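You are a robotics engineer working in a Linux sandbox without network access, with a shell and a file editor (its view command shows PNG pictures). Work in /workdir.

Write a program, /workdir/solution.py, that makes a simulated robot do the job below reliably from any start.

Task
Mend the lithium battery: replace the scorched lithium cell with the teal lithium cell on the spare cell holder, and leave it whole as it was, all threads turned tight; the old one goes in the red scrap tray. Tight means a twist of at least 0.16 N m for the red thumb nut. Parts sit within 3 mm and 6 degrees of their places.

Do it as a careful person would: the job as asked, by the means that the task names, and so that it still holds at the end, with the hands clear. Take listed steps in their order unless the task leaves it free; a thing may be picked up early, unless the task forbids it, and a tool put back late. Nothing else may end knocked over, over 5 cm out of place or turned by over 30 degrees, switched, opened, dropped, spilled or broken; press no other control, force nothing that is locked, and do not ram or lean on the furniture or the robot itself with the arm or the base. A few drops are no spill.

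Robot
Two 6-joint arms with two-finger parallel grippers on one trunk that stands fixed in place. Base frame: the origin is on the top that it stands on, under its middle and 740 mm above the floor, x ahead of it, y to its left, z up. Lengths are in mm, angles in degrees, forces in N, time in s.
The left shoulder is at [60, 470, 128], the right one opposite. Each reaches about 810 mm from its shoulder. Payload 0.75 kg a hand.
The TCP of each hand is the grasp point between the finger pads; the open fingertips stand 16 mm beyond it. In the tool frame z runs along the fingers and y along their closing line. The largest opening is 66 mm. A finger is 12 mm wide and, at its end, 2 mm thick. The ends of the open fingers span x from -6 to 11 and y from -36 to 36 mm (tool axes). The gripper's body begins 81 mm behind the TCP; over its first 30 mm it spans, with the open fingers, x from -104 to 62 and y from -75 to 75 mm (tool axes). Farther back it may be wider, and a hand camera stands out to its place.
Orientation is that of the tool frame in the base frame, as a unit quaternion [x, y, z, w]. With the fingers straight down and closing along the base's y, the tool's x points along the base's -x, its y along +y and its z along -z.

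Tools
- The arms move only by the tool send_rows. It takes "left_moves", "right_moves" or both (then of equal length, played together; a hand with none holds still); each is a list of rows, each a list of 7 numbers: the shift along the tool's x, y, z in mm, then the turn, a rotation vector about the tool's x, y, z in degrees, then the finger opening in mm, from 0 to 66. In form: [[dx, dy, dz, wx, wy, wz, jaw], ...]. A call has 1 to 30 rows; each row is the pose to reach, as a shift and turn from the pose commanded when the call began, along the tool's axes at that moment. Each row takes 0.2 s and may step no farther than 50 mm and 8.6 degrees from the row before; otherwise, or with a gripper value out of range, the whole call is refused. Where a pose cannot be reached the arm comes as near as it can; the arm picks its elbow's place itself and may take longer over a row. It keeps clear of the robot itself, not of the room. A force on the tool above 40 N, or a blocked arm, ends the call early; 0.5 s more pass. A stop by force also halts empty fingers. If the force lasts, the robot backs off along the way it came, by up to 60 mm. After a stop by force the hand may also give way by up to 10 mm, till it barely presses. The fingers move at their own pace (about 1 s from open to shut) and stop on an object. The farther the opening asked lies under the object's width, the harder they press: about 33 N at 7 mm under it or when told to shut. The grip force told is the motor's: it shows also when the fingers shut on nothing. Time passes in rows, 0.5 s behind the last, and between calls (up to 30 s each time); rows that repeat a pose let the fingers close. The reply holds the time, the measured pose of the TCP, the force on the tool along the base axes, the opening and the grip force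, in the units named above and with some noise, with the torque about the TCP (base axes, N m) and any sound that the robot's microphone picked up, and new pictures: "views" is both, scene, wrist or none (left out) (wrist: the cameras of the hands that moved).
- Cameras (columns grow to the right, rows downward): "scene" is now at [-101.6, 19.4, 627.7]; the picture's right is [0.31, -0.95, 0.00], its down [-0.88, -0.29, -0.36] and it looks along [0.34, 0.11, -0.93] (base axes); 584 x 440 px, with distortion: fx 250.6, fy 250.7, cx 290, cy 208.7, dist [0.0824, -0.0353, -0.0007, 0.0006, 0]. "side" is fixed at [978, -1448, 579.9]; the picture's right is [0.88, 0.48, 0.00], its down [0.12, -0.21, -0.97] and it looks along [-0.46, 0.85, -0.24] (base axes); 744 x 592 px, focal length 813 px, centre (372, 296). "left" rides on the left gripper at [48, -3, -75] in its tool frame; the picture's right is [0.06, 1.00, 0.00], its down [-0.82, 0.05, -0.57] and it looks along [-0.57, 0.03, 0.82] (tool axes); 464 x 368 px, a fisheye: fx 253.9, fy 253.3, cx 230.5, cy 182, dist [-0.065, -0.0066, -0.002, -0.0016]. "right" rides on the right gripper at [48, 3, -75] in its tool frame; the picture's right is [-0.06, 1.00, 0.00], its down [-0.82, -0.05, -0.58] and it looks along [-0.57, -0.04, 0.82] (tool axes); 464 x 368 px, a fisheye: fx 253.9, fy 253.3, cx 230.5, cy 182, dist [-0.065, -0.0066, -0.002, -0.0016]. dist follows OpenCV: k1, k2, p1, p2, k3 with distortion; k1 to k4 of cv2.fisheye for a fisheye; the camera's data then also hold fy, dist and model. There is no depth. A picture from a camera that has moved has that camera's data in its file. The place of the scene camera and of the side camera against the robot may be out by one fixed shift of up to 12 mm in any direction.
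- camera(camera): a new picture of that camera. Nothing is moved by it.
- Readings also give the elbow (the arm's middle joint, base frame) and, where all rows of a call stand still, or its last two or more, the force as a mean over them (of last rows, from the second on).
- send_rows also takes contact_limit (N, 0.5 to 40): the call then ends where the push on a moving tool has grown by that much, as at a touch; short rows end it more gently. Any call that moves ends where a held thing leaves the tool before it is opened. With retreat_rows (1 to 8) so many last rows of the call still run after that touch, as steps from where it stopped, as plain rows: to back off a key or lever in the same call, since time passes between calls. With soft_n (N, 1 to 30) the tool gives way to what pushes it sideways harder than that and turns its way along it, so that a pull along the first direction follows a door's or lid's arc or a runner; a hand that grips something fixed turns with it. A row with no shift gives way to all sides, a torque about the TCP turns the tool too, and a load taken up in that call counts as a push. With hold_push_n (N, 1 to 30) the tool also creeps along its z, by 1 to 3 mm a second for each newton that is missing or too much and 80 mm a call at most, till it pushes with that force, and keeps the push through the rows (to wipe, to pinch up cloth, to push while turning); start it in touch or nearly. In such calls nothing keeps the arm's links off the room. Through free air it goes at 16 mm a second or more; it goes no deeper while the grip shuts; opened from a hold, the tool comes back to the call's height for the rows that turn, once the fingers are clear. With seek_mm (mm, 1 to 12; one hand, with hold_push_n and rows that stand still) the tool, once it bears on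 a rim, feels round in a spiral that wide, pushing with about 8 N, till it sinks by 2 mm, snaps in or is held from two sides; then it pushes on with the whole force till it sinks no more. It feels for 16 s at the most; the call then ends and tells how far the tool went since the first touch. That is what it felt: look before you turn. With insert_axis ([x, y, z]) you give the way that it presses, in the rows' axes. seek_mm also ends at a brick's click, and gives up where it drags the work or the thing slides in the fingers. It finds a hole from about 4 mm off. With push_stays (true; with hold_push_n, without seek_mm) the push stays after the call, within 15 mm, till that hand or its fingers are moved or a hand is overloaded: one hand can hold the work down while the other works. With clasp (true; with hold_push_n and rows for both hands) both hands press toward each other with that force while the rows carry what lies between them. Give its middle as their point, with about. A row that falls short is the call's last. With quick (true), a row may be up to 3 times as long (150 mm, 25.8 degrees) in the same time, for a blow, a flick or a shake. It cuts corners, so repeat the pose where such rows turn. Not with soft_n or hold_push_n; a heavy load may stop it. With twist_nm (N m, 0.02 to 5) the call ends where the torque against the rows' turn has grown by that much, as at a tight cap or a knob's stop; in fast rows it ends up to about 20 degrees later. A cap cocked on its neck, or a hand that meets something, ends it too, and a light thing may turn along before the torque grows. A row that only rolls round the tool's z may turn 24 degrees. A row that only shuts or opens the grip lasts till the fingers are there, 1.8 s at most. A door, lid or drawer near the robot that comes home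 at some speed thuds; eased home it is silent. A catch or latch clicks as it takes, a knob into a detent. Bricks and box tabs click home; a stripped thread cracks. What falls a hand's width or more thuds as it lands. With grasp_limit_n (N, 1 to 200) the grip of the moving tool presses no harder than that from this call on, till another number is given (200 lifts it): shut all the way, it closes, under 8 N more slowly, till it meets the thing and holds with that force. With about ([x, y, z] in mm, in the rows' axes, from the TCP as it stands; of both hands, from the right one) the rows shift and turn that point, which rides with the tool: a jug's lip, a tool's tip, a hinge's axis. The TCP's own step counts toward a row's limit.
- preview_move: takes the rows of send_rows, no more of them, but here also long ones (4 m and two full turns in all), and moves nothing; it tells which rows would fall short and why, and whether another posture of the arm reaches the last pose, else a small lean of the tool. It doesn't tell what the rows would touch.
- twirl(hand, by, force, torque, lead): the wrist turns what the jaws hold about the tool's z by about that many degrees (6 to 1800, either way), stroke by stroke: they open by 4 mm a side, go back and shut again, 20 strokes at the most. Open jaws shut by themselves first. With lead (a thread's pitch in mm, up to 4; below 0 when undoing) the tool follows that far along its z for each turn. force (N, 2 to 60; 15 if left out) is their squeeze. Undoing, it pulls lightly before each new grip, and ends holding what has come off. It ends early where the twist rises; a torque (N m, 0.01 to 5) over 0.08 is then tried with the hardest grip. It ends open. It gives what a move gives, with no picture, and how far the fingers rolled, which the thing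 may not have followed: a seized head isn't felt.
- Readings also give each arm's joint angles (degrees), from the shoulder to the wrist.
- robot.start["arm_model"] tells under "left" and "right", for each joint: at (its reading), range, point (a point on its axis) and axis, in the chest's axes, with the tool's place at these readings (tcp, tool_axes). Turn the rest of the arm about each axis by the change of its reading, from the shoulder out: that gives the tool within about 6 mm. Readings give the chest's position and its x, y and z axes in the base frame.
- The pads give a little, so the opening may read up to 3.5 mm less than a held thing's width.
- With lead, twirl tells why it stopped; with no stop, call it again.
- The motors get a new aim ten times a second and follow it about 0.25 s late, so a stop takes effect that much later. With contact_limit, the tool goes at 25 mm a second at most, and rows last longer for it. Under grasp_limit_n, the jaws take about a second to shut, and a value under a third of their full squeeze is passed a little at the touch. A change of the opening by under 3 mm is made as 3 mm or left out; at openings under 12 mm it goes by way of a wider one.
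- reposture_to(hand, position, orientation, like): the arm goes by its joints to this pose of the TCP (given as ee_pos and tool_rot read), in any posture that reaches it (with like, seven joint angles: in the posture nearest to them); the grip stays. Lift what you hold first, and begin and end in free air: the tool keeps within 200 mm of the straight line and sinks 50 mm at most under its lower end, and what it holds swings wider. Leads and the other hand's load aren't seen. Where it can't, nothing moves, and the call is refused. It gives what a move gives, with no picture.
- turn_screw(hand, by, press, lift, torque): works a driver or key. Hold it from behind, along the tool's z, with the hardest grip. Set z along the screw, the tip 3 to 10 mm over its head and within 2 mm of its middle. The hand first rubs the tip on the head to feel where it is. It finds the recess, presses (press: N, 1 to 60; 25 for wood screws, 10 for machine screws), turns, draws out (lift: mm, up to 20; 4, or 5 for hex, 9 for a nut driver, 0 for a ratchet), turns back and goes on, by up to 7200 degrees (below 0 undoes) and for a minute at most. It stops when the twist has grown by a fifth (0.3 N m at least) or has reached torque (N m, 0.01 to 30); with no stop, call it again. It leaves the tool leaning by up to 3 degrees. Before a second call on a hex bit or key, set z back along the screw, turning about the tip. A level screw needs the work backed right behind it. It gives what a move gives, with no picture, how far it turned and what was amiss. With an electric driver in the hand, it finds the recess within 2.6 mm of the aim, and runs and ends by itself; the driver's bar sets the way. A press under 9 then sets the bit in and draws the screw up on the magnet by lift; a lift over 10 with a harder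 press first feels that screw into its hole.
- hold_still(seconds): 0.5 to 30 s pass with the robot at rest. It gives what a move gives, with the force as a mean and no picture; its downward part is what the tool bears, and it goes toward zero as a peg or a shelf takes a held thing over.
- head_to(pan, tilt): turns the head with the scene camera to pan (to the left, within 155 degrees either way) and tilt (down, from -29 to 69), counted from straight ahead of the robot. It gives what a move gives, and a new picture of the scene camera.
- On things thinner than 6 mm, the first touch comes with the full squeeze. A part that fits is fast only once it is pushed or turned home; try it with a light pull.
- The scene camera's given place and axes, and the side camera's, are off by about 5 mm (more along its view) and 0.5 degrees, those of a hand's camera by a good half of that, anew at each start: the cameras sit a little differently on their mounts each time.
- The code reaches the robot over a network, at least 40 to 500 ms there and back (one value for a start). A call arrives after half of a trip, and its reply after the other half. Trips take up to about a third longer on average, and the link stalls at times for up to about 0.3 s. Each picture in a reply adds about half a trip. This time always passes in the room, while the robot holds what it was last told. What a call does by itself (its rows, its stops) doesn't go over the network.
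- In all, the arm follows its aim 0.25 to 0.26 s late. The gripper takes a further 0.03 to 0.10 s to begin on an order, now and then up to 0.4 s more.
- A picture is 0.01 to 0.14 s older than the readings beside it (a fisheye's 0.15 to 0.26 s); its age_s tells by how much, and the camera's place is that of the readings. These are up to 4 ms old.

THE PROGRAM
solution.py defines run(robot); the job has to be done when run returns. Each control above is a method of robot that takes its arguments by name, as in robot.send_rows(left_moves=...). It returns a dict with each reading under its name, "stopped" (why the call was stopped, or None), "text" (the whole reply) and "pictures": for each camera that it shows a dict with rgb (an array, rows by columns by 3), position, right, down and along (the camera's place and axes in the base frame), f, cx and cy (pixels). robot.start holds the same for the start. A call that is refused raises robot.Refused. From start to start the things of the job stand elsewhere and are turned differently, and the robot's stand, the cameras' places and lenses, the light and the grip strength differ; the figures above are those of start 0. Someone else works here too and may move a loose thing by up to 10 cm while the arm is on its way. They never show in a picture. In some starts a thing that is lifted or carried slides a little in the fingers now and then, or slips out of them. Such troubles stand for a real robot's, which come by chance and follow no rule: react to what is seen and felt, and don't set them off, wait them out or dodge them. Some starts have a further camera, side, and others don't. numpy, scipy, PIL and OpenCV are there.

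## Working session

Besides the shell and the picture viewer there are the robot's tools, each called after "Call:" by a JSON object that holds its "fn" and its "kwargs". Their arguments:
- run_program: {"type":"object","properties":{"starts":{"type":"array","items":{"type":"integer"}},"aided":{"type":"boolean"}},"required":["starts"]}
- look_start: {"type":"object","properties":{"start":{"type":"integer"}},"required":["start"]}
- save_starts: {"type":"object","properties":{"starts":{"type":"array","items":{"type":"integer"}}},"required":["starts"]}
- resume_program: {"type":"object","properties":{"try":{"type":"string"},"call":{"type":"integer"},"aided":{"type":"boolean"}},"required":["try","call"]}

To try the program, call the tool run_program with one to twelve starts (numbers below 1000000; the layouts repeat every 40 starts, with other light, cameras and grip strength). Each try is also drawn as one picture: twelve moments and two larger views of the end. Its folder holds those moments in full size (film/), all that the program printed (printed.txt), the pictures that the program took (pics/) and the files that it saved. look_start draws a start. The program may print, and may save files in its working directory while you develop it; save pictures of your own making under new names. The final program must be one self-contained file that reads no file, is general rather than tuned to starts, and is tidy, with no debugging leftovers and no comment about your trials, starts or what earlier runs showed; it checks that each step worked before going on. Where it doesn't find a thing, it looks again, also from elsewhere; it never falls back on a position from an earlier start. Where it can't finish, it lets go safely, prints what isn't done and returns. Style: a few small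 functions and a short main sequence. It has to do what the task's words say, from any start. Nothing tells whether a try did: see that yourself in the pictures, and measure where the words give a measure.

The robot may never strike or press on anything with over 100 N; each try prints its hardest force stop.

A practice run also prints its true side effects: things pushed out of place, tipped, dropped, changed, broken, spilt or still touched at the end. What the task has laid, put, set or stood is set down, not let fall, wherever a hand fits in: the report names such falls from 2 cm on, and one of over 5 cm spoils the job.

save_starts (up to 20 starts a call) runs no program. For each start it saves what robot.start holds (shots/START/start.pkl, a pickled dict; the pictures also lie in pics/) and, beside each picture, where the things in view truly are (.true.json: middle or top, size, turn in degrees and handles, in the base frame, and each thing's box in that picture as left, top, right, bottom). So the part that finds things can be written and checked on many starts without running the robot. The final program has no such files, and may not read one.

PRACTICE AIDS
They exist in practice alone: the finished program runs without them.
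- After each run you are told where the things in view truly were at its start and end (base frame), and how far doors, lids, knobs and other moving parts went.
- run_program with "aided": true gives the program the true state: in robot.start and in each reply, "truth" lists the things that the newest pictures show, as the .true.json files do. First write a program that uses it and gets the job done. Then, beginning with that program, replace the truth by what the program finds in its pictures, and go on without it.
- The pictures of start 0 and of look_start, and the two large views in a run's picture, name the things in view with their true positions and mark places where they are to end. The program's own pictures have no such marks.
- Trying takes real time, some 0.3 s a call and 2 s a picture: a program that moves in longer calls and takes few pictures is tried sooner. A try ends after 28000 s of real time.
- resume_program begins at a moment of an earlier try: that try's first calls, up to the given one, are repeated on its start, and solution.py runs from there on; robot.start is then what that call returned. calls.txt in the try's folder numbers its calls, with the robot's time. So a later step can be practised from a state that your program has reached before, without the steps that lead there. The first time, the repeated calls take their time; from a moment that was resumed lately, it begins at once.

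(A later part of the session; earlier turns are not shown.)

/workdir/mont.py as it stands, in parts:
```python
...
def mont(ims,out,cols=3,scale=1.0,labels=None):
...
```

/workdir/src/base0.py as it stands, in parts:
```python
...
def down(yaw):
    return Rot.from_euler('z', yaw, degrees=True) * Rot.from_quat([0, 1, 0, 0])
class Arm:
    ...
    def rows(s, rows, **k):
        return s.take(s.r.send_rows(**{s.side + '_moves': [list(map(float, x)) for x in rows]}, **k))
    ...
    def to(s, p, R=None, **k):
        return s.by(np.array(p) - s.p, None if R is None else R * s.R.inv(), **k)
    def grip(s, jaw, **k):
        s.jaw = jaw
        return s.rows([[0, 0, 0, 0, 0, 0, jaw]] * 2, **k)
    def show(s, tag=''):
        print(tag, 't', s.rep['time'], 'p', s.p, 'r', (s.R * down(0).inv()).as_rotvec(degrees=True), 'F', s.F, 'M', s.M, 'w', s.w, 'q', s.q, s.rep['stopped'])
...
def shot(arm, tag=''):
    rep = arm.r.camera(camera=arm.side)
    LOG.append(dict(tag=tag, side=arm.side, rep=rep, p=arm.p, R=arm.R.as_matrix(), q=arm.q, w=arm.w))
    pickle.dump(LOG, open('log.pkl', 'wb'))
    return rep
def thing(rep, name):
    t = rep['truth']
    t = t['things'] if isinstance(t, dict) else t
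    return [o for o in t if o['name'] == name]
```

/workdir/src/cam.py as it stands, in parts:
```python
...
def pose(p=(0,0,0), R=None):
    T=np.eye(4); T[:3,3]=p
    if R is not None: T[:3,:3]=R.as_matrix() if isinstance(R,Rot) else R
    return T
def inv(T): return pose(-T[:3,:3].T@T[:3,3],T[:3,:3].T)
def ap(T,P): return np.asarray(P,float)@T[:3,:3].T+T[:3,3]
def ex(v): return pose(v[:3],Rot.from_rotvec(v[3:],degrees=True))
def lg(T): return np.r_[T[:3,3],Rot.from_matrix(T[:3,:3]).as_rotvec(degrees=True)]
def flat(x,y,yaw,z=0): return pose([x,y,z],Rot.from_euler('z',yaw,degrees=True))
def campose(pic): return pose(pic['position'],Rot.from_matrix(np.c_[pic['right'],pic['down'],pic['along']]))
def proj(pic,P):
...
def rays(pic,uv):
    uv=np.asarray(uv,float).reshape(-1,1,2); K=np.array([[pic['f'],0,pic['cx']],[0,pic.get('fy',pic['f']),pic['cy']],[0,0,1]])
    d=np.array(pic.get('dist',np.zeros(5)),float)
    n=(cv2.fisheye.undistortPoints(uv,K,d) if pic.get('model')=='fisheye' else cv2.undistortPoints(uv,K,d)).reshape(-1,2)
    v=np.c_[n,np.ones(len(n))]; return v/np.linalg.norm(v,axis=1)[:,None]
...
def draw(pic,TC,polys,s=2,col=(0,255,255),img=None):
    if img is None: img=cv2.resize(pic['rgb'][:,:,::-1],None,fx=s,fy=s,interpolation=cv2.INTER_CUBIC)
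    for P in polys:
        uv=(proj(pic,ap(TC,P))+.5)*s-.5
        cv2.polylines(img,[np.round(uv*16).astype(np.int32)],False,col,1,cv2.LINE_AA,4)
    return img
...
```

View /workdir/v/m.png

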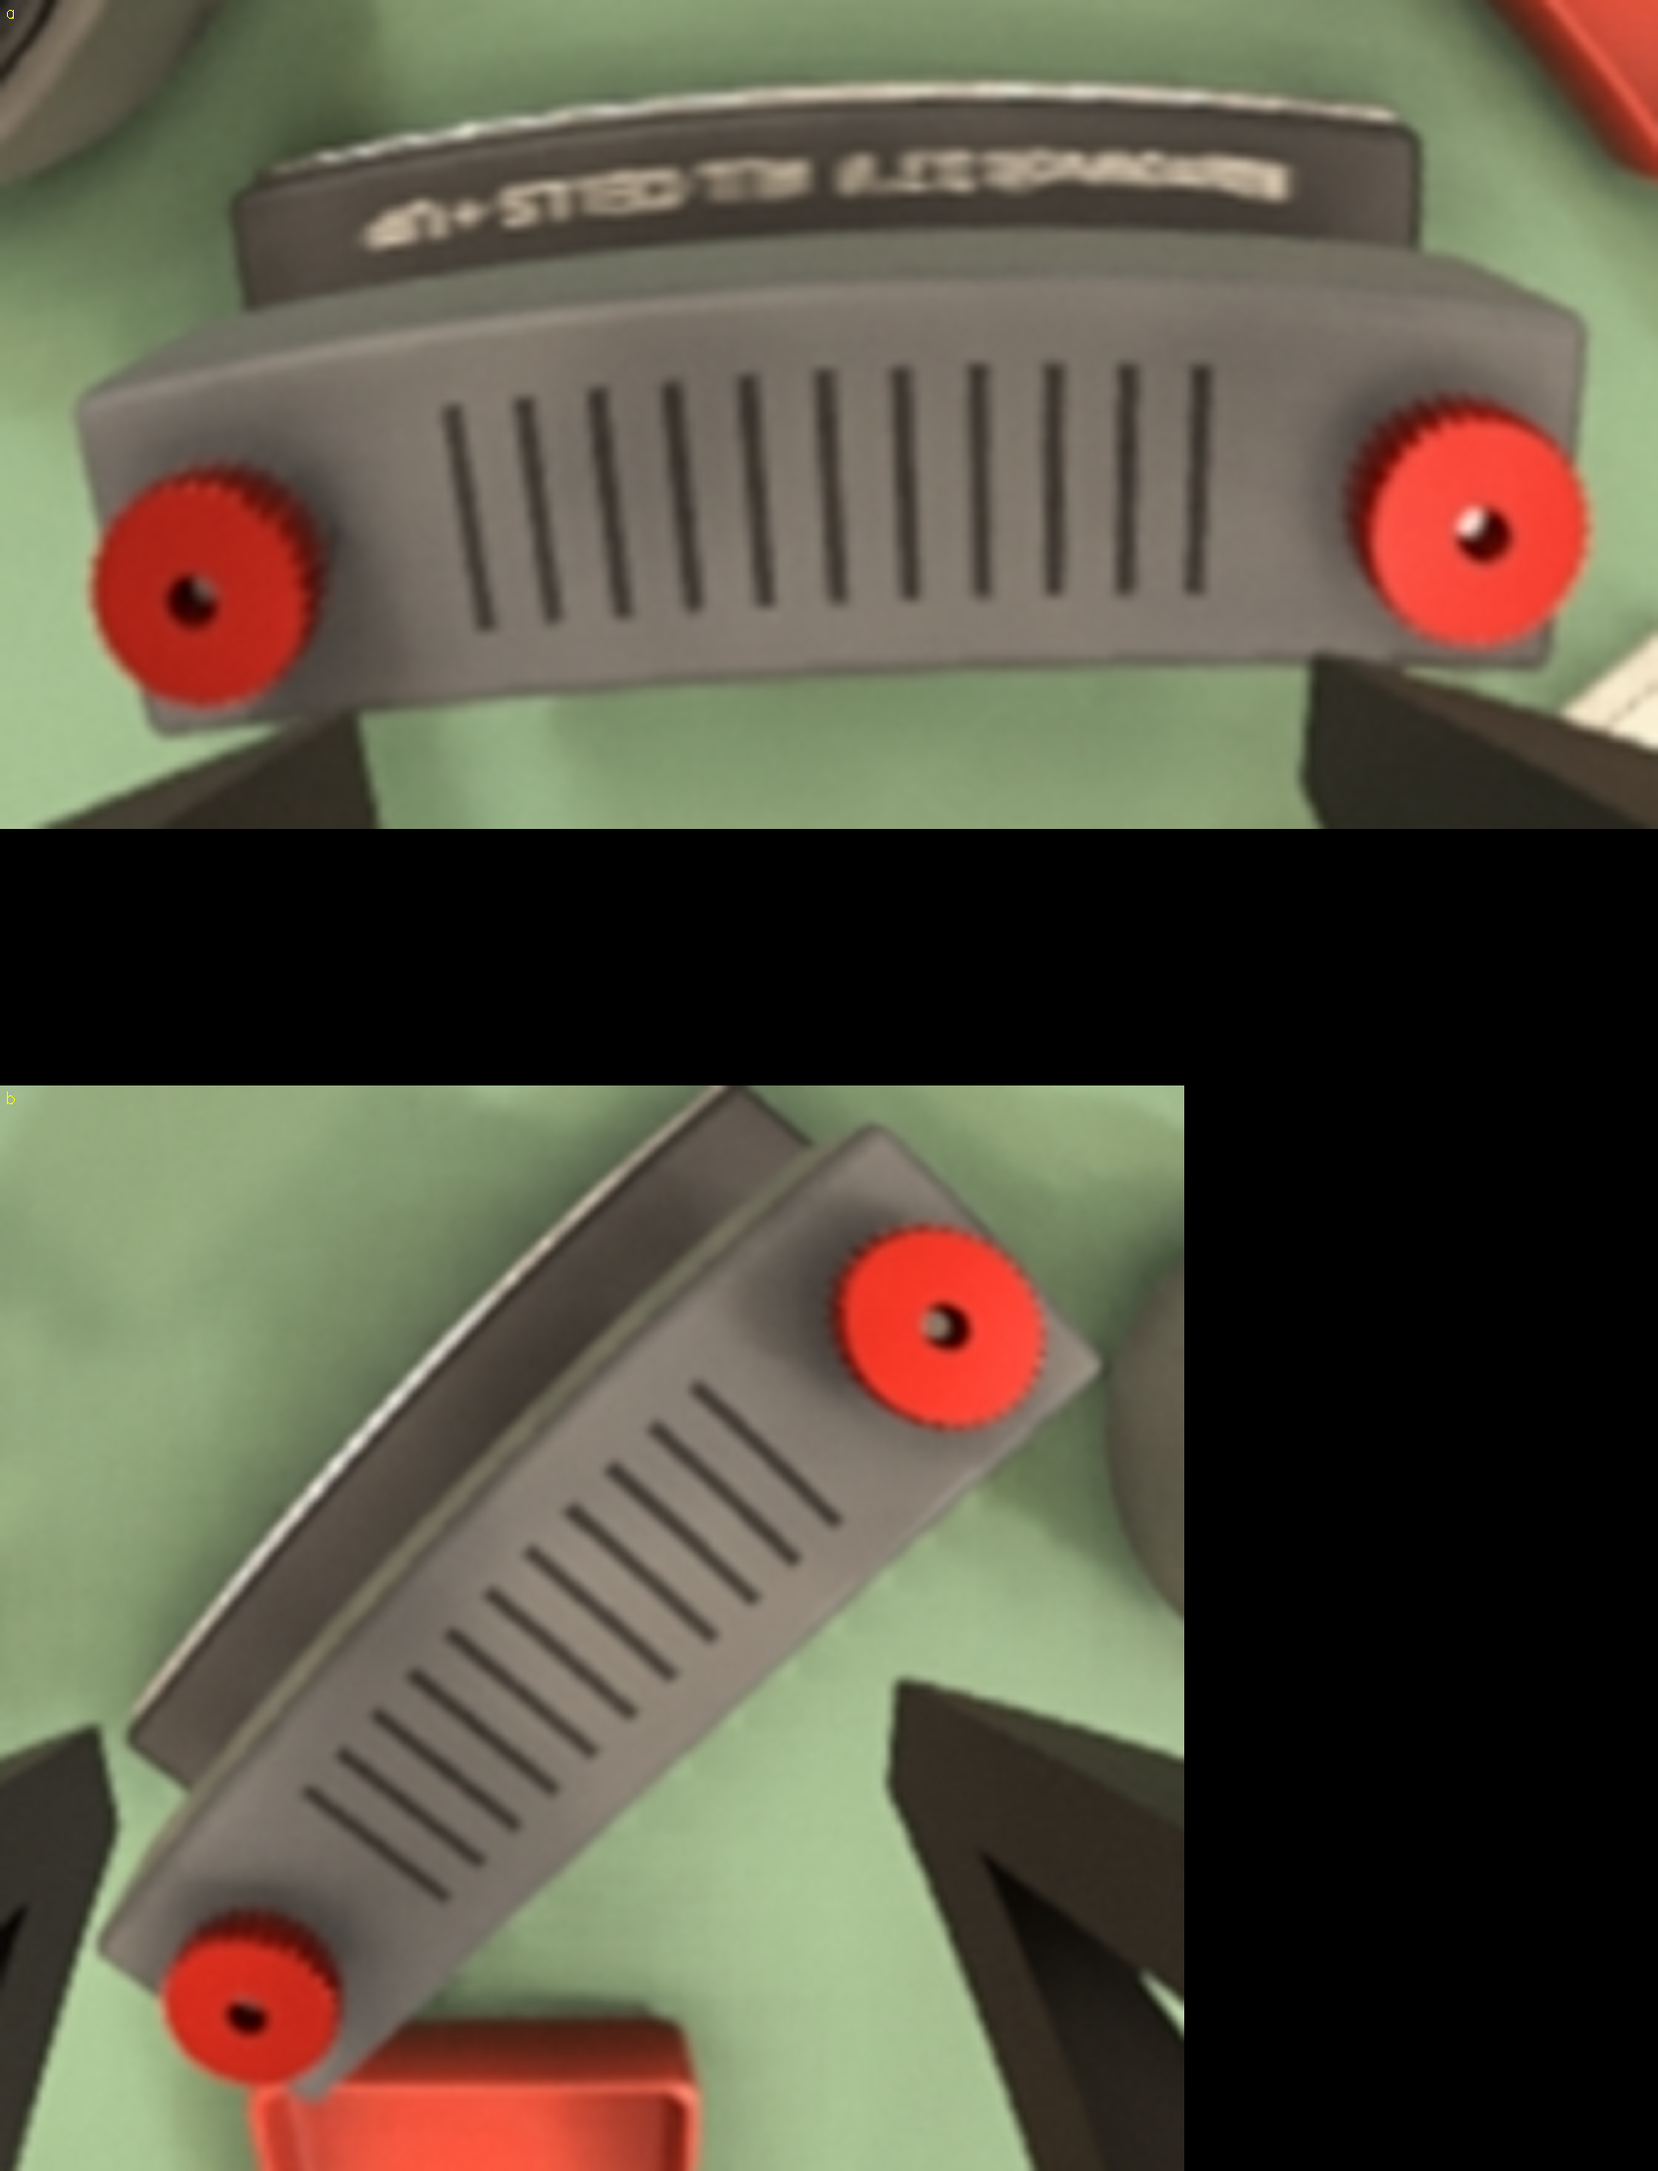

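```bash
cd /workdir; python3 - <<'E'
import sys; sys.path[:0]=['src','.']
from cam import *; from mont import mont
L=pickle.load(open('runs/003_start2/log.pkl','rb'))
B=flat(164,17,-137)
pic=L[8]['rep']['pictures']['right']
TC=inv(campose(pic))@B
uv=(np.array([(76,408),(1610,322),(160,748),(1570,680),(196,608),(1503,542),(458,410),(492,638),(1218,370),(1210,603),(233,203),(1442,128)])+.5)/6-.5+[90,10]
def pts(g): return np.array([[77,-21,96],[-77,-21,96],[77,21,96],[-77,21,96],[60,0,109],[-60,0,109],[g[0],-g[1],96],[g[0],g[1],96],[-g[0],-g[1],96],[-g[0],g[1],96],[g[2],-g[2]+50,g[3]],[-g[2],-g[2]+50,g[3]]])
r=least_squares(lambda v:(proj(pic,ap(TC@ex(v[:6]),pts(v[6:])))-uv).ravel(),[0]*6+[35,12,85,14])
print(r.x,r.fun)
T=TC@ex(r.x[:6]); print(lg(B@inv(T))-lg(campose(pic)), lg(B@inv(T)@inv(campose(pic))))
# fingertips in all starts
ims=[]
for s in range(0,12):
    st=pickle.load(open(f'shots/{s}/start.pkl','rb'))
    for h in ('left','right'):
        pic=st['pictures'][h]; C=inv(pose(st[h+'_ee_pos'],Rot.from_quat(st[h+'_tool_rot'])))@campose(pic)
        if s<3: print(h,lg(C),st[h+'_width'])
        P=[np.array([[11,k*33,-10],[11,k*33,16],[-6,k*33,16],[-6,k*33,-10]]) for k in (1,-1)]+[np.array([[6,k*33,16],[6,k*36,16]]) for k in (1,-1)]
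        ims.append(draw(pic,inv(C),P,2)[180:400,200:740])
mont(ims[:12],'v/m.png',3)
E
```

```text
[ -1.14 -16.86  -1.03  -3.6    0.63   0.04  35.55  12.22  84.74  25.8 ] [-1.   -0.46  0.5  -0.6  -0.09  0.94 -0.15  0.86  1.23  0.19 -1.09 -0.13 -0.28  0.1   0.4  -0.09 -0.02 -0.42  0.14 -0.37  0.14 -0.54  0.22  0.54]
[ 2.54 -0.56 -1.37 -3.47 -1.13  0.8 ] [ 10.67 -13.05  -2.69  -3.06  -1.99  -0.04]
left [ 47.11  -2.45 -75.53 -28.09 -26.38  83.64] 66.0
right [ 47.41   1.55 -75.14 -26.88 -28.58  90.23] 66.0
left [ 47.75  -3.14 -75.35 -28.17 -26.46  83.61] 66.0
right [ 47.64   3.54 -75.25 -26.91 -28.53  90.28] 66.0
left [ 47.95  -2.75 -75.23 -28.14 -26.43  83.67] 66.0
right [ 46.5    2.09 -75.03 -26.9  -28.57  90.21] 66.0
```

View /workdir/v/m.png

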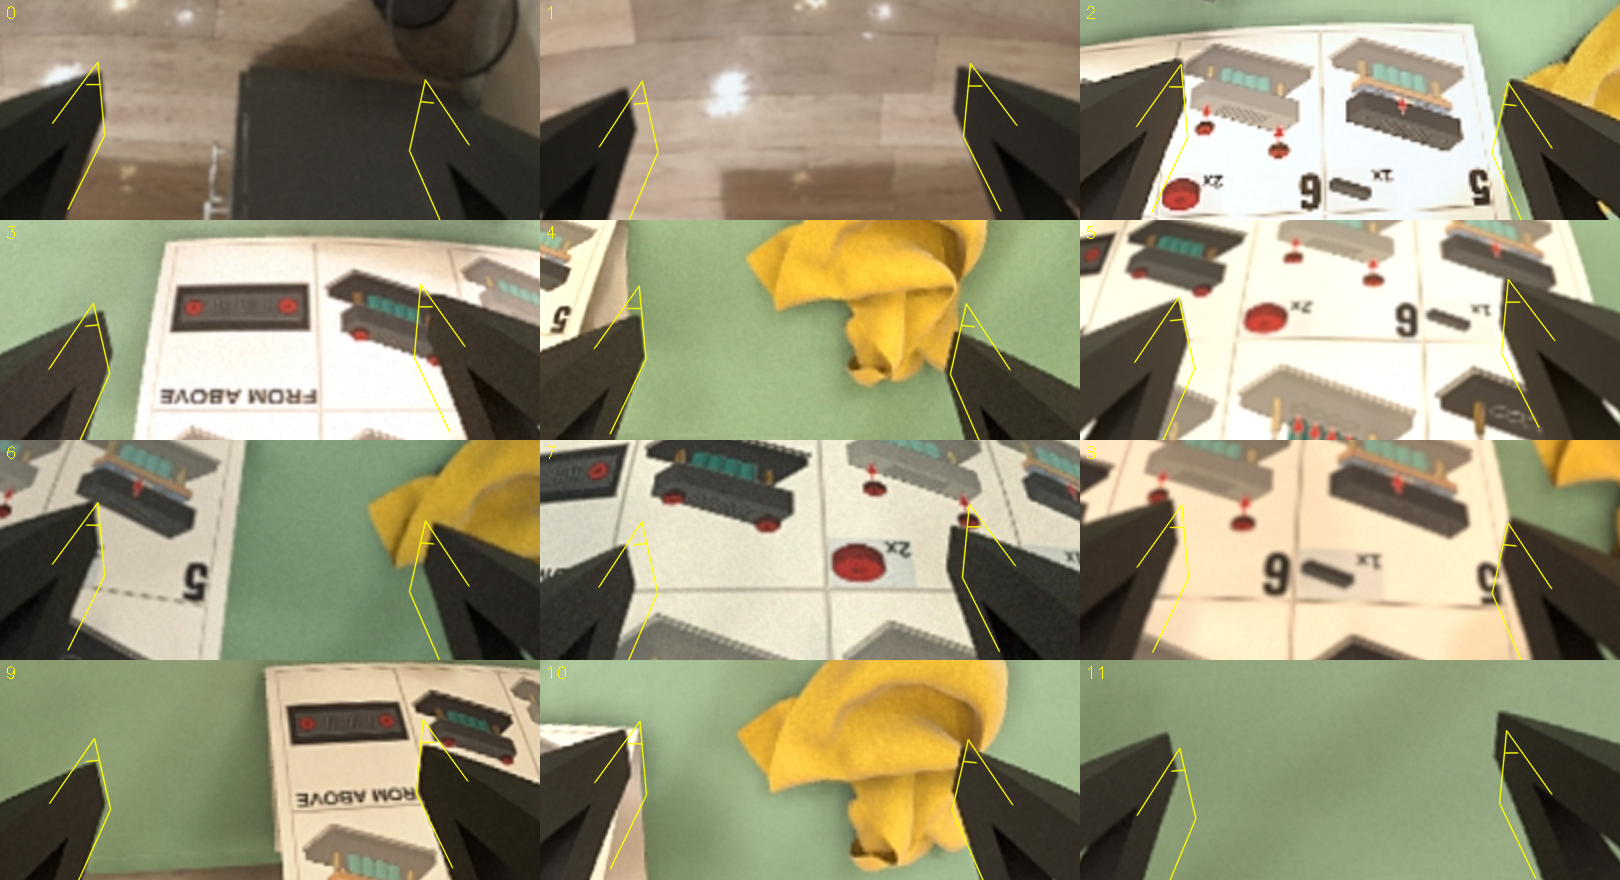

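```bash
cd /workdir; cat > src/fit0.py <<'E'
from cam import *
def prep(pic):
    if 'img' not in pic:
        pic['img']=cv2.GaussianBlur(pic['rgb'].astype(np.float32),(0,0),0.7)
    return pic['img']
def look(img,uv):
    s=uv.shape[:-1]; m=uv.reshape(s[0],-1,2).astype(np.float32)
    return cv2.remap(img,m,None,cv2.INTER_CUBIC,borderMode=cv2.BORDER_REPLICATE).reshape(*s,-1)
def normals(pic,T,P,D):
    uv=proj(pic,ap(T,P)); t=proj(pic,ap(T,P+0.1*D))-uv
    t/=np.linalg.norm(t,axis=1)[:,None]+1e-12
    return uv,np.c_[-t[:,1],t[:,0]]
def snap(pic,uv,n,want,reach):
    s=np.arange(-reach-.5,reach+1,.5)
    v=np.einsum('nsc,nc->ns',look(prep(pic),uv[:,None]+n[:,None]*s[:,None]),want)
    g=v[:,2:]-v[:,:-2]; s=s[1:-1]
    peak=(g[:,1:-1]>=g[:,2:])&(g[:,1:-1]>=g[:,:-2])
    i=np.argmax(g[:,1:-1]*peak*np.exp(-.5*(s[1:-1]/reach)**2),1)+1; r=np.arange(len(g))
    a,b,c=g[r,i-1],g[r,i],g[r,i+1]
    return s[i]+.25*np.clip((a-c)/np.minimum(a-2*b+c,-1e-6),-2,2), b*peak[r,i-1]
E
cat > calfing.py <<'E'
import sys; sys.path[:0]=['src','.']
from fit0 import *; from mont import mont
from scipy.sparse import lil_matrix
data=[];Cs={'left':[],'right':[]}
for s in range(40):
    st=pickle.load(open(f'shots/{s}/start.pkl','rb'))
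    for h in ('left','right'):
        pic=st['pictures'][h]; Cs[h].append(lg(inv(pose(st[h+'_ee_pos'],Rot.from_quat(st[h+'_tool_rot'])))@campose(pic)))
        data.append([pic,h,66,len(data)])
for h in Cs: print(h,np.mean(Cs[h],0),np.std(Cs[h],0))
C0={h:ex(np.mean(Cs[h],0)) for h in Cs}
L=pickle.load(open('runs/003_start2/log.pkl','rb'))
for i in (2,3,5): data.append([L[i]['rep']['pictures']['right'],'right',L[i]['w'],5]); print(L[i]['w'])
def model(g,w):
    P=[];D=[]
    for k in (1,-1):
        pts=np.array([[g[0],0,-45],[g[1],0,16],[g[2],0,16],[g[2],2,16],[g[3],g[4],g[5]]])
        pts=(pts+[0,w/2,0])*[1,k,1]
        for a,b,n,lo,hi in ((0,1,30,.0,.96),(1,2,10,.15,.85),(3,4,30,.06,1)):
            P.append(pts[a]+np.linspace(lo,hi,n)[:,None]*(pts[b]-pts[a])); D.append(np.tile((pts[b]-pts[a])*k,(n,1))/50)
    return np.vstack(P),np.vstack(D)
g=np.array([-22,-6,6,12,16,-8.]); off=np.zeros((80,6))
pic=data[5][0]; 
def T(d,o): return inv(pose(o[:3])@C0[d[1]]@ex(np.r_[0,0,0,o[3:]]))
# hand start from picture 5
uvh=np.array([[303,297],[299,259],[623,243],[621,284],[224,660],[731,635],[130,338],[790,298]])/2
d=data[5]
def hp(g):
    return np.array([[g[1],-33,16],[g[2],-34,16],[g[2],34,16],[g[1],33,16]])
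r=least_squares(lambda o:(proj(pic,ap(T(d,np.r_[o,0,0,0]),hp(g)))-uvh[:4]).ravel(),np.zeros(3)); print(r.x,r.fun)
Ti=inv(T(d,np.r_[r.x,0,0,0]))
for u,y in zip(uvh[4:],(-33,33,-50,50)):
    v=Ti[:3,:3]@rays(pic,u)[0]; print(Ti[:3,3]+v*(y-Ti[1,3])/v[1])
pickle.dump((data,C0),open('v/fing.pkl','wb'))
E
python3 calfing.py
```

```text
left [ 47.57  -2.79 -75.33 -28.07 -26.44  83.62] [0.43 0.35 0.16 0.07 0.07 0.06]
right [ 47.48   2.75 -75.28 -26.86 -28.52  90.2 ] [0.93 0.77 0.16 0.07 0.07 0.06]
66.0
19.7
66.0
[-5.53 -0.08 -2.46] [ 3.45  3.6  -2.14 -2.25  1.12 -3.36 -2.26  2.08]
[-18.52 -33.   -58.47]
[-14.98  33.   -58.38]
[ 11.73 -50.   -23.38]
[ 11.76  50.   -21.72]
```

```bash
cd /workdir; cat > calfing2.py <<'E'
import sys; sys.path[:0]=['src','.']
from fit0 import *; from mont import mont
from scipy.sparse import lil_matrix
data,C0=pickle.load(open('v/fing.pkl','rb'))
def model(g,w):
    P=[];D=[]
    for k in (1,-1):
        pts=np.array([[g[0],0,-58],[g[1],0,g[6]],[g[2],0,g[6]],[g[2],g[5],g[6]],[g[3],g[4],-10]])
        pts=(pts+[0,w/2,0])*[1,k,1]
        for a,b,n,lo,hi in ((0,1,30,.1,.96),(1,2,12,.15,.85),(3,4,30,.06,1)):
            P.append(pts[a]+np.linspace(lo,hi,n)[:,None]*(pts[b]-pts[a])); D.append(np.tile((pts[b]-pts[a])*k,(n,1))/50)
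    return np.vstack(P),np.vstack(D)
g=np.array([-17,-4.5,4.,9,12,1.5,16]); off=np.zeros((80,6))
def T(d,o): return inv(pose(o[:3])@C0[d[1]]@ex(np.r_[0,0,0,o[3:]]))
W=np.ones(3)/3**.5
sg=-1
for d in data[:80]:
    pic=d[0];P,D=model(g,66); img=cv2.GaussianBlur(np.log(pic['rgb'].mean(2).astype(np.float32)+15),(0,0),1.5)
    best=[]
    for z in (-4,0,4):
        uv,n=normals(pic,T(d,np.r_[0,0,z,0,0,0]),P,D)
        for x in np.arange(-9,9.1,1):
            for y in np.arange(-9,9.1,1):
                u=proj(pic,ap(T(d,np.r_[x,y,z,0,0,0]),P))
                v=look(img,np.stack([u+1.5*n,u-1.5*n],1))[...,0]
                best.append((np.clip(sg*(v[:,0]-v[:,1]),-.5,.5).mean(),x,y,z))
    b=max(best); off[d[3],:3]=b[1:]
print(off.mean(0),off.std(0))
for reach in (4,3,2,1.5):
    obs=[]
    for d in data:
        P,D=model(g,d[2]); uv,n=normals(d[0],T(d,off[d[3]]),P,D)
        s,st=snap(d[0],uv,n,np.tile(sg*W,(len(P),1)),reach); obs.append((uv+s[:,None]*n,n,np.clip((st-4)/15,0,1)))
    N=len(P)
    def res(v):
        g=v[:7];o=v[7:].reshape(-1,6);r=[]
        for d,(u,n,w) in zip(data,obs): r.append(((proj(d[0],ap(T(d,o[d[3]]),model(g,d[2])[0]))-u)*n).sum(1)*w)
        return np.r_[np.concatenate(r),(o/[3,3,3,.3,.3,.3]).ravel()*.7]
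    S=lil_matrix((N*len(data)+480,487)); S[:N*len(data),:7]=1
    for i,d in enumerate(data): S[i*N:i*N+N,7+6*d[3]:13+6*d[3]]=1
    for i in range(480): S[N*len(data)+i,7+i]=1
    r=least_squares(res,np.r_[g,off.ravel()],jac_sparsity=S,loss='soft_l1',f_scale=.7,max_nfev=12,x_scale='jac')
    g=r.x[:7];off=r.x[7:].reshape(-1,6); print(g,np.sqrt(np.mean(r.fun[:N*80]**2)),np.median(abs(r.fun[:N*80])),off.mean(0),off.std(0))
print(off[:12])
ims=[draw(d[0],T(d,off[d[3]]),model(g,d[2])[0].reshape(-1,2,3),2)[180:700,150:790] for d in data[:4]+data[-3:-1]]
mont(ims,'v/m.png',3,.9)
E
time python3 calfing2.py
```

```text
[-3.94  0.09 -1.5   0.    0.    0.  ] [2.44 1.59 2.64 0.   0.   0.  ]
[-17.8   -5.53   4.23   9.28  12.32   1.87  14.81] 0.4242695432826777 0.15809736149349482 [-3.98  0.08 -1.24 -0.04  0.03  0.03] [2.42 1.45 3.02 0.15 0.14 0.24]
[-14.03  -1.56   7.98  14.66   9.2    2.99  16.23] 0.24911403961689937 0.09736251497298716 [-0.   -0.    0.16  0.01  0.09  0.03] [2.12 1.27 3.21 0.4  0.41 0.25]
[-14.02  -1.56   7.93  14.5    9.67   3.18  16.17] 0.191013601354166 0.08791782549239584 [ 0.   -0.01  0.11  0.01  0.09  0.03] [2.12 1.26 3.21 0.4  0.41 0.26]
[-14.01  -1.57   7.93  14.46   9.81   3.2   16.15] 0.17459764837353942 0.08796910123143382 [ 0.01 -0.    0.1   0.01  0.09  0.03] [2.12 1.26 3.21 0.41 0.42 0.25]
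[[-3.33 -2.53  8.62 -0.12  0.09 -1.22]
 [-1.87  0.24  1.49 -0.19  0.79  0.52]
 [-2.97 -0.28  0.29 -0.4  -0.12 -0.18]
 [-0.39 -1.74  1.25 -0.29  0.16  0.09]
 [ 3.96  0.89 -1.8   0.73  0.04  0.15]
 [-2.3  -0.89 -1.44 -0.17  0.35  0.23]
 [-3.25  0.58  3.55 -0.59 -0.28 -0.3 ]
 [ 1.88  0.89  0.98  0.12  1.11  0.07]
 [-3.44  1.29  2.83 -0.74 -0.47  0.01]
 [ 1.08 -0.41  1.14  0.28  0.55 -0.04]
 [-2.08  1.64  2.82 -0.3   0.16  0.16]
 [-3.57  0.38  0.16 -0.85  0.57  0.4 ]]
real	0m18.207s
user	0m22.651s
sys	0m0.331s
```

View /workdir/v/m.png

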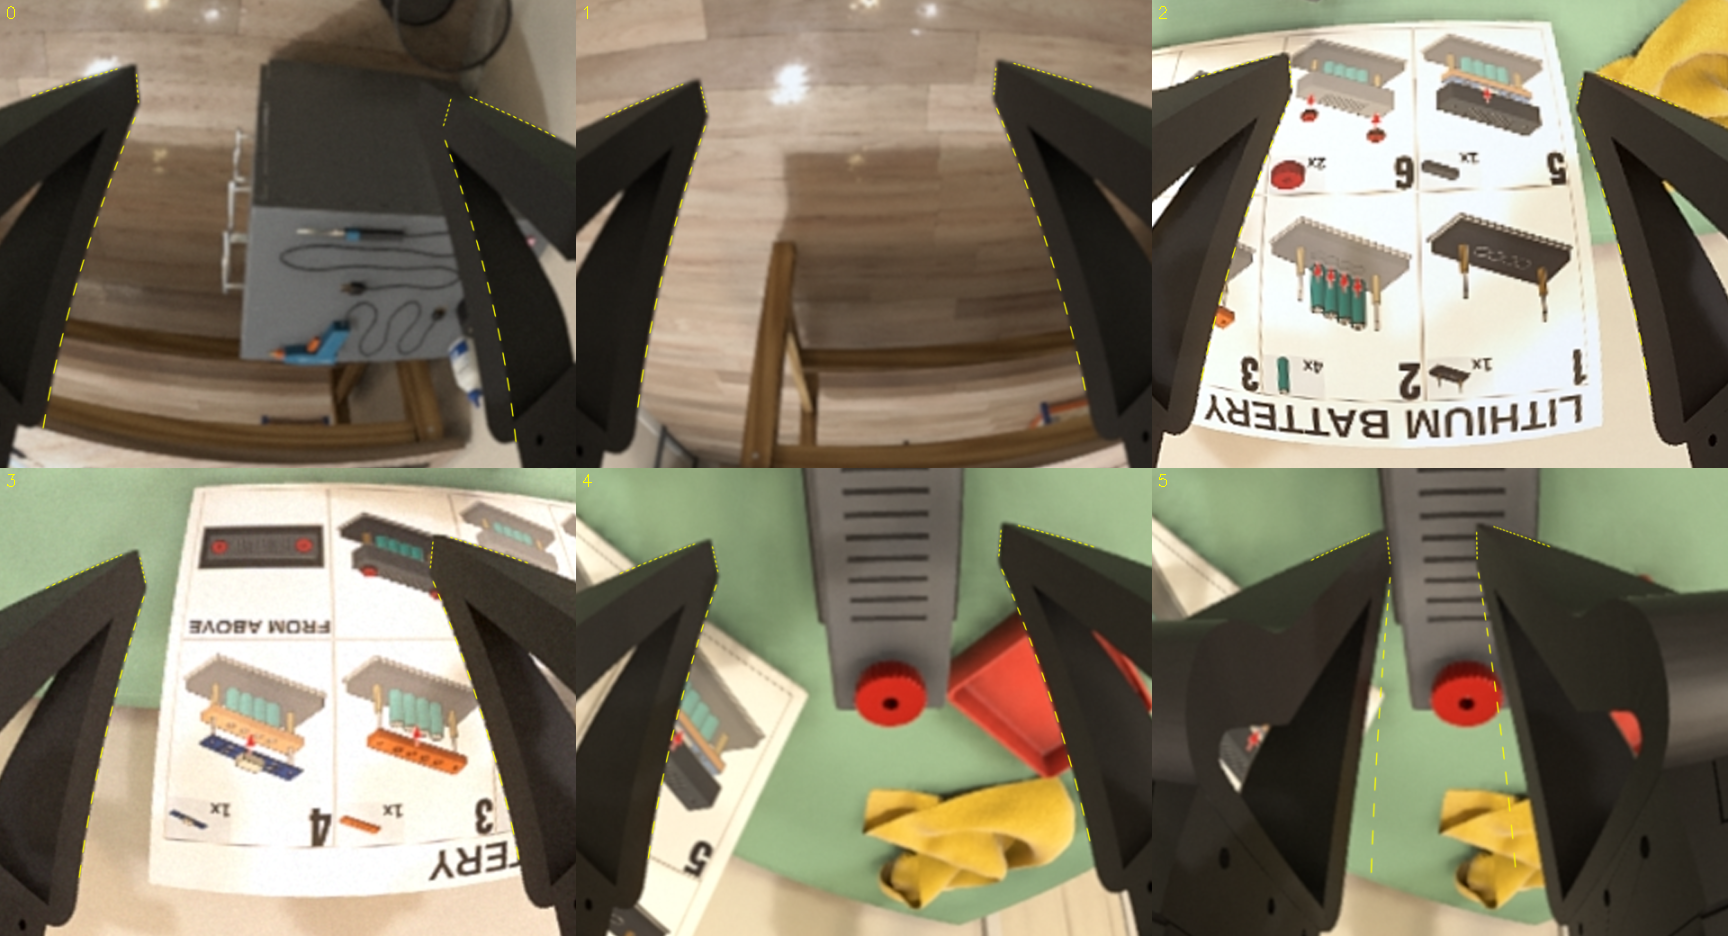

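```bash
cd /workdir; python3 - <<'E'
import re
s=open('src/base0.py').read()
s=s.replace("""    rep = arm.r.camera(camera=arm.side)
""","""    rep = arm.rows([[0, 0, 0, 0, 0, 0, arm.jaw]] * 2, views='wrist')
""")
open('src/base0.py','w').write(s)
E
cat src/base0.py > solution.py; cat >> solution.py <<'E'
def run(robot):
    b = thing(robot.start, 'battery base')[0]
    c = np.array([*b['centre'][:2], 0]); yaw = b['yaw']
    pickle.dump(robot.start, open('start.pkl', 'wb'))
    arms = Arm(robot, 'right'), Arm(robot, 'left')
    rng = np.random.default_rng(1)
    arms[1].to([300, 430, 330])
    for a in arms:
        y0 = (yaw + 90) % 180 - 90
        def view(dx, dy, z, dyaw, tx=0, ty=0, tag=''):
            R = down(y0 + dyaw) * Rot.from_rotvec([tx, ty, 0], degrees=True)
            p = c + Rot.from_euler('z', y0, degrees=True).apply([dx, dy, z])
            a.to(p, R); shot(a, tag); a.show(tag)
        view(-20, 0, 220, 0, tag='first')
        view(-20, 0, 160, 0)
        for j in (45, 25, 10, 66):
            a.grip(j); shot(a, 'jaw')
        for dyaw in (30, 60, 90, 45, 0, -45, -90, -45, 0):
            view(0, 0, 170, dyaw, tag='roll')
        for d in ((10, 0), (0, 0), (-10, 0), (0, 0), (0, 10), (0, 0), (0, -10), (0, 0), (0, 40), (0, -40)):
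            view(*d, 170, 0, tag='shift')
        for t in ((15, 0), (-15, 0), (0, 15), (0, -15)):
            view(0, 0, 170, 0, *t, tag='tilt')
        view(0, 0, 260, 0, tag='up')
        a.to([300, 430 * (1 if a.side == 'left' else -1), 330], down(0))
E
```

```text
(no output)
```

Call:
{"fn": "run_program", "kwargs": {"starts": [18,7], "aided": true}}

```text
start 18: the program ran to its end; ended at 182 s after 123 calls; force stops 0; side effects: none; picture: runs/004_start18/film.png
truly, at the start (base frame, mm): battery base middle [229.0, 8.0, 52.0], turned -94.0 degrees; teal lithium cell middle [231.0, 40.0, 41.0], turned -94.0 degrees; teal lithium cell middle [229.0, 19.0, 41.0], turned -94.0 degrees; teal lithium cell middle [165.0, -230.0, 33.0], turned -152.0 degrees; teal lithium cell middle [227.0, -23.0, 41.0], turned -94.0 degrees; grey battery hood middle [229.0, 8.0, 78.0], turned -94.0 degrees; red thumb nut middle [233.0, 68.0, 102.0], turned -94.0 degrees; red thumb nut middle [225.0, -52.0, 102.0], turned -94.0 degrees; scorched lithium cell middle [228.0, -2.0, 41.0], turned -94.0 degrees; red scrap tray top [200.0, 204.0, 4.0], turned -91.0 degrees; battery leaflet middle [436.0, -106.0, 133.0], turned -88.0 degrees; red scrap tray middle [200.0, 204.0, 14.0], turned -91.0 degrees; yellow polishing cloth middle [373.0, 310.0, 18.0], its own corners [[447.0, 290.0, 1.0], [462.0, 374.0, 7.0], [289.0, 287.0, 1.0], [364.0, 184.0, 1.0]], 29% lying open; spare cell holder middle [235.0, -267.0, 11.0], turned -79.0 degrees
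truly, at the end (base frame, mm): battery base middle [229.0, 8.0, 52.0], turned -94.0 degrees; teal lithium cell middle [231.0, 40.0, 41.0], turned -94.0 degrees; teal lithium cell middle [229.0, 19.0, 41.0], turned -94.0 degrees; teal lithium cell middle [165.0, -230.0, 33.0], turned -152.0 degrees; teal lithium cell middle [227.0, -23.0, 41.0], turned -94.0 degrees; grey battery hood middle [229.0, 8.0, 78.0], turned -94.0 degrees; red thumb nut middle [233.0, 68.0, 102.0], turned -94.0 degrees; red thumb nut middle [225.0, -52.0, 102.0], turned -94.0 degrees; scorched lithium cell middle [228.0, -2.0, 41.0], turned -94.0 degrees; red scrap tray top [200.0, 204.0, 4.0], turned -91.0 degrees; yellow polishing cloth middle [373.0, 310.0, 18.0], its own corners [[447.0, 290.0, 1.0], [462.0, 374.0, 7.0], [289.0, 287.0, 1.0], [364.0, 184.0, 1.0]], 29% lying open; spare cell holder middle [235.0, -267.0, 11.0], turned -79.0 degrees; red scrap tray middle [200.0, 204.0, 14.0], turned -91.0 degrees; battery leaflet middle [436.0, -106.0, 133.0], turned -88.0 degrees
.4   7.5 174.6] r [-0.5   0.13 85.79] F [ 0.3 -3.2 -1. ] M [ 0.27  0.19 -0.07] w 65.9 q [ 70.   27.3   0.   61.3   0.   90.9 155.8] None
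shift t 140.9 p [229.7  17.  166.1] r [ 0.38  0.13 86.27] F [  6.1 -16.7   1.2] M [ 0.02 -0.04  0.04] w 65.9 q [ 69.4  25.9   0.   65.3   0.2  89.1 155.6] None
shift t 143.3 p [229.2  11.4 180.6] r [-1.26  0.38 86.27] F [-3.  11.9 -5.9] M [-0.29  0.01 -0.02] w 65.9 q [ 69.8  25.9   0.   62.6  -0.1  90.3 156.1] None
shift t 145.7 p [228.   -1.4 174.5] r [-0.76  0.25 85.86] F [-7.5 19.7 -7.1] M [-0.33 -0.08 -0.01] w 65.9 q [ 70.4  29.2   0.   58.3  -0.1  91.8 156.2] None
shift t 148.0 p [227.9   4.5 163.2] r [ 0.88 -0.5  85.79] F [  3.6 -14.2   5. ] M [0.29 0.15 0.02] w 65.9 q [ 70.2  29.1   0.   60.5   0.   91.3 155.9] None
shift t 150.4 p [222.2   8.3 160.8] r [ 1.26 -0.5  86.35] F [  9.3 -22.2   4.7] M [ 0.3   0.19 -0.03] w 65.9 q [ 70.6  28.1   0.   62.7   0.1  90.4 156.9] None
shift t 152.8 p [225.2   9.4 168.2] r [ 0.38 -0.13 85.79] F [  2.7 -10.7  -3.4] M [0.19 0.09 0.05] w 65.9 q [ 70.2  27.3   0.   62.6   0.1  90.4 156. ] None
shift t 155.4 p [240.    6.7 186. ] r [-2.02  1.01 85.69] F [ 2.2 -9.8  5.2] M [0.34 0.05 0.03] w 65.9 q [ 68.7  27.3   0.   59.3   0.2  91.3 154.4] None
shift t 157.8 p [230.4   7.8 174.2] r [-0.63  0.38 86.27] F [ 1.4 -2.6  4.4] M [-0.01  0.09 -0.07] w 65.9 q [ 69.7  27.3   0.   61.5   0.1  90.5 156. ] None
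shift t 160.4 p [190.4   9.8 152.8] r [ 2.27 -1.13 85.85] F [  7.4 -22.3   3.5] M [ 0.3   0.08 -0.01] w 65.9 q [ 74.2  26.4   0.   67.    0.   88.8 160. ] None
shift t 163.1 p [266.9   7.8 187. ] r [-1.89  0.76 86.1 ] F [-8.9 19.2 -7.4] M [-0.25 -0.22  0.04] w 65.9 q [ 65.8  29.8   0.   54.8   0.1  93.4 151.9] None
tilt t 165.7 p [231.5   4.  152.6] r [ -9.86 -12.01  85.61] F [  6.7 -21.8   2.8] M [0.29 0.2  0.07] w 65.9 q [ 75.3  26.2   0.   68.5 -14.   82.7 162.8] None
tilt t 168.7 p [225.9  13.1 186.4] r [ 9.59 11.61 85.07] F [-10.8  19.5  -7.1] M [-0.24 -0.19  0.13] w 65.9 q [ 64.8  30.2   0.   55.5  13.   99.2 151.8] None
tilt t 171.5 p [230.6   6.3 153.8] r [-9.22 11.88 85.8 ] F [  9.2 -19.8   1.3] M [0.29 0.1  0.02] w 65.9 q [ 66.9  19.6   0.   78.6   7.7  70.3 151.2] None
tilt t 174.6 p [228.5  10.7 186.8] r [  9.48 -11.24  85.66] F [-7.6 25.3 -9.1] M [-0.37  0.03 -0.09] w 65.9 q [ 72.1  39.4   0.   39.2  -6.  113.3 156.3] None
up t 177.4 p [227.1   2.8 241.3] r [ 2.14 -1.39 85.85] F [ 0.  -1.5 -6. ] M [-0.26 -0.21  0.05] w 65.9 q [ 70.5  35.4   0.   34.6  -0.4 112.3 156.2] None

start 7: the program ran to its end; ended at 146 s after 123 calls; force stops 0; side effects: none; picture: runs/004_start7/film.png
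truly, at the start (base frame, mm): battery base middle [184.0, 53.0, 52.0], turned -125.0 degrees; teal lithium cell middle [202.0, 78.0, 41.0], turned -125.0 degrees; teal lithium cell middle [190.0, 61.0, 41.0], turned -125.0 degrees; teal lithium cell middle [252.0, -259.0, 37.0], turned -100.0 degrees; teal lithium cell middle [166.0, 27.0, 41.0], turned -125.0 degrees; grey battery hood middle [184.0, 53.0, 78.0], turned -125.0 degrees; red thumb nut middle [218.0, 102.0, 102.0], turned -125.0 degrees; red thumb nut middle [150.0, 3.0, 102.0], turned -125.0 degrees; scorched lithium cell middle [178.0, 44.0, 41.0], turned -125.0 degrees; red scrap tray top [240.0, 270.0, 4.0], turned -90.0 degrees; battery leaflet middle [432.0, 8.0, 133.0], turned -85.0 degrees; spare cell holder middle [252.0, -259.0, 11.0], turned -100.0 degrees; red scrap tray middle [240.0, 270.0, 14.0], turned -90.0 degrees; yellow polishing cloth middle [423.0, 360.0, 18.0], its own corners [[497.0, 340.0, 1.0], [512.0, 424.0, 7.0], [339.0, 338.0, 1.0], [414.0, 235.0, 1.0]], 29% lying open
truly, at the end (base frame, mm): battery base middle [184.0, 53.0, 52.0], turned -125.0 degrees; teal lithium cell middle [202.0, 78.0, 41.0], turned -125.0 degrees; teal lithium cell middle [190.0, 61.0, 41.0], turned -125.0 degrees; teal lithium cell middle [252.0, -259.0, 37.0], turned -100.0 degrees; teal lithium cell middle [166.0, 27.0, 41.0], turned -125.0 degrees; grey battery hood middle [184.0, 53.0, 78.0], turned -125.0 degrees; red thumb nut middle [218.0, 102.0, 102.0], turned -125.0 degrees; red thumb nut middle [150.0, 3.0, 102.0], turned -125.0 degrees; scorched lithium cell middle [178.0, 44.0, 41.0], turned -125.0 degrees; red scrap tray top [240.0, 270.0, 4.0], turned -90.0 degrees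; yellow polishing cloth middle [423.0, 360.0, 18.0], its own corners [[497.0, 340.0, 1.0], [512.0, 424.0, 7.0], [339.0, 338.0, 1.0], [414.0, 235.0, 1.0]], 29% lying open; spare cell holder middle [252.0, -259.0, 11.0], turned -100.0 degrees; red scrap tray middle [240.0, 270.0, 14.0], turned -90.0 degrees
.2  53.9 171.5] r [-0.24  0.   54.92] F [ 1.5 -2.4  2.2] M [ 0.27  0.04 -0.06] w 65.7 q [ 73.5  15.    0.   81.    0.   83.8 128.4] None
shift t 114.3 p [189.8  58.7 167.3] r [ 0.48 -0.12 55.03] F [  2.6 -10.    4.7] M [-0.05 -0.11  0.01] w 65.7 q [ 72.5  15.    0.   81.8   0.   83.7 127.4] None
shift t 116.1 p [184.2  57.3 167.5] r [ 0.48 -0.12 55.03] F [-0.8  7.6 -5. ] M [-0.11  0.03 -0.05] w 65.7 q [ 73.3  14.9   0.   81.8   0.   83.7 128.2] None
shift t 118.0 p [177.8  45.  176.4] r [-0.83  0.12 54.92] F [-3.7 17.5 -5.8] M [-0.37 -0.1  -0.04] w 65.7 q [ 74.5  15.8   0.   78.8   0.   84.6 129.4] None
shift t 119.8 p [182.9  48.9 171. ] r [-0.12  0.   55.03] F [ 0.4 -5.5  5.2] M [0.1  0.04 0.03] w 65.7 q [ 73.7  15.9   0.   79.8   0.   84.1 128.6] None
shift t 121.5 p [177.9  58.9 157.4] r [ 1.67 -0.36 54.77] F [  6.  -18.9   2.5] M [ 0.38  0.14 -0.04] w 65.7 q [ 74.   15.4   0.   83.2   0.   83.1 128.8] None
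shift t 123.5 p [182.   54.6 165.4] r [ 0.48  0.   55.28] F [-0.8 -1.1 -8.5] M [-0.37 -0.15  0.02] w 65.7 q [ 73.6  15.3   0.   81.6   0.1  83.5 128.8] None
shift t 125.2 p [191.4  48.4 181.3] r [-1.43  0.48 55.43] F [-5.2 12.2 -7.7] M [-0.35 -0.05  0.04] w 65.7 q [ 72.6  15.4   0.   78.5   0.2  84.6 127.9] None
shift t 127.0 p [186.9  52.3 172.9] r [-0.36  0.24 54.92] F [ 3.3 -8.9  6. ] M [ 0.39  0.07 -0.04] w 65.7 q [ 73.1  15.3   0.   80.2   0.1  84.1 127.9] None
shift t 129.0 p [151.6  75.5 160.9] r [ 1.31 -0.36 54.41] F [  5.5 -18.3   3.2] M [ 0.39  0.15 -0.05] w 65.7 q [ 77.   10.6   0.   89.3  -0.1  81.4 131.4] None
shift t 131.2 p [213.5  33.4 182.5] r [-1.55  0.12 55.18] F [-6.5 17.5 -7.8] M [-0.36 -0.15  0.03] w 65.7 q [ 70.7  19.8   0.   71.8   0.   86.9 125.9] None
tilt t 133.2 p [188.1  50.7 157.6] r [-12.06  -7.41  54.82] F [  4.4 -17.2   2.7] M [0.36 0.14 0.06] w 65.7 q [ 77.5  10.    0.   91.8 -10.5  68.9 135.5] None
tilt t 135.6 p [181.9  55.  181.6] r [11.94  7.28 54.68] F [-8.1 18.6 -7.3] M [-0.32 -0.24  0.09] w 65.7 q [ 69.8  22.    0.   69.5   8.5  98.9 125.2] None
tilt t 137.8 p [184.8  50.5 159.1] r [-5.14 13.62 54.71] F [  7.4 -17.8   2.8] M [ 0.38  0.09 -0.1 ] w 65.7 q [ 67.7  11.8   0.   89.1  13.2  73.3 119.5] None
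tilt t 140.2 p [183.6  56.1 181.6] r [  5.37 -13.26  54.82] F [-3.6 18.  -7. ] M [-0.4   0.06 -0.09] w 65.7 q [ 78.4  20.2   0.   72.3 -10.9  95.9 133.1] None
up t 142.4 p [185.2  48.6 243.3] r [ 1.79 -0.71 54.92] F [-0.7 -0.8 -7.9] M [-0.32 -0.16  0.06] w 65.7 q [ 73.6  18.1   0.   62.7  -0.3 101.  128.5] None
```

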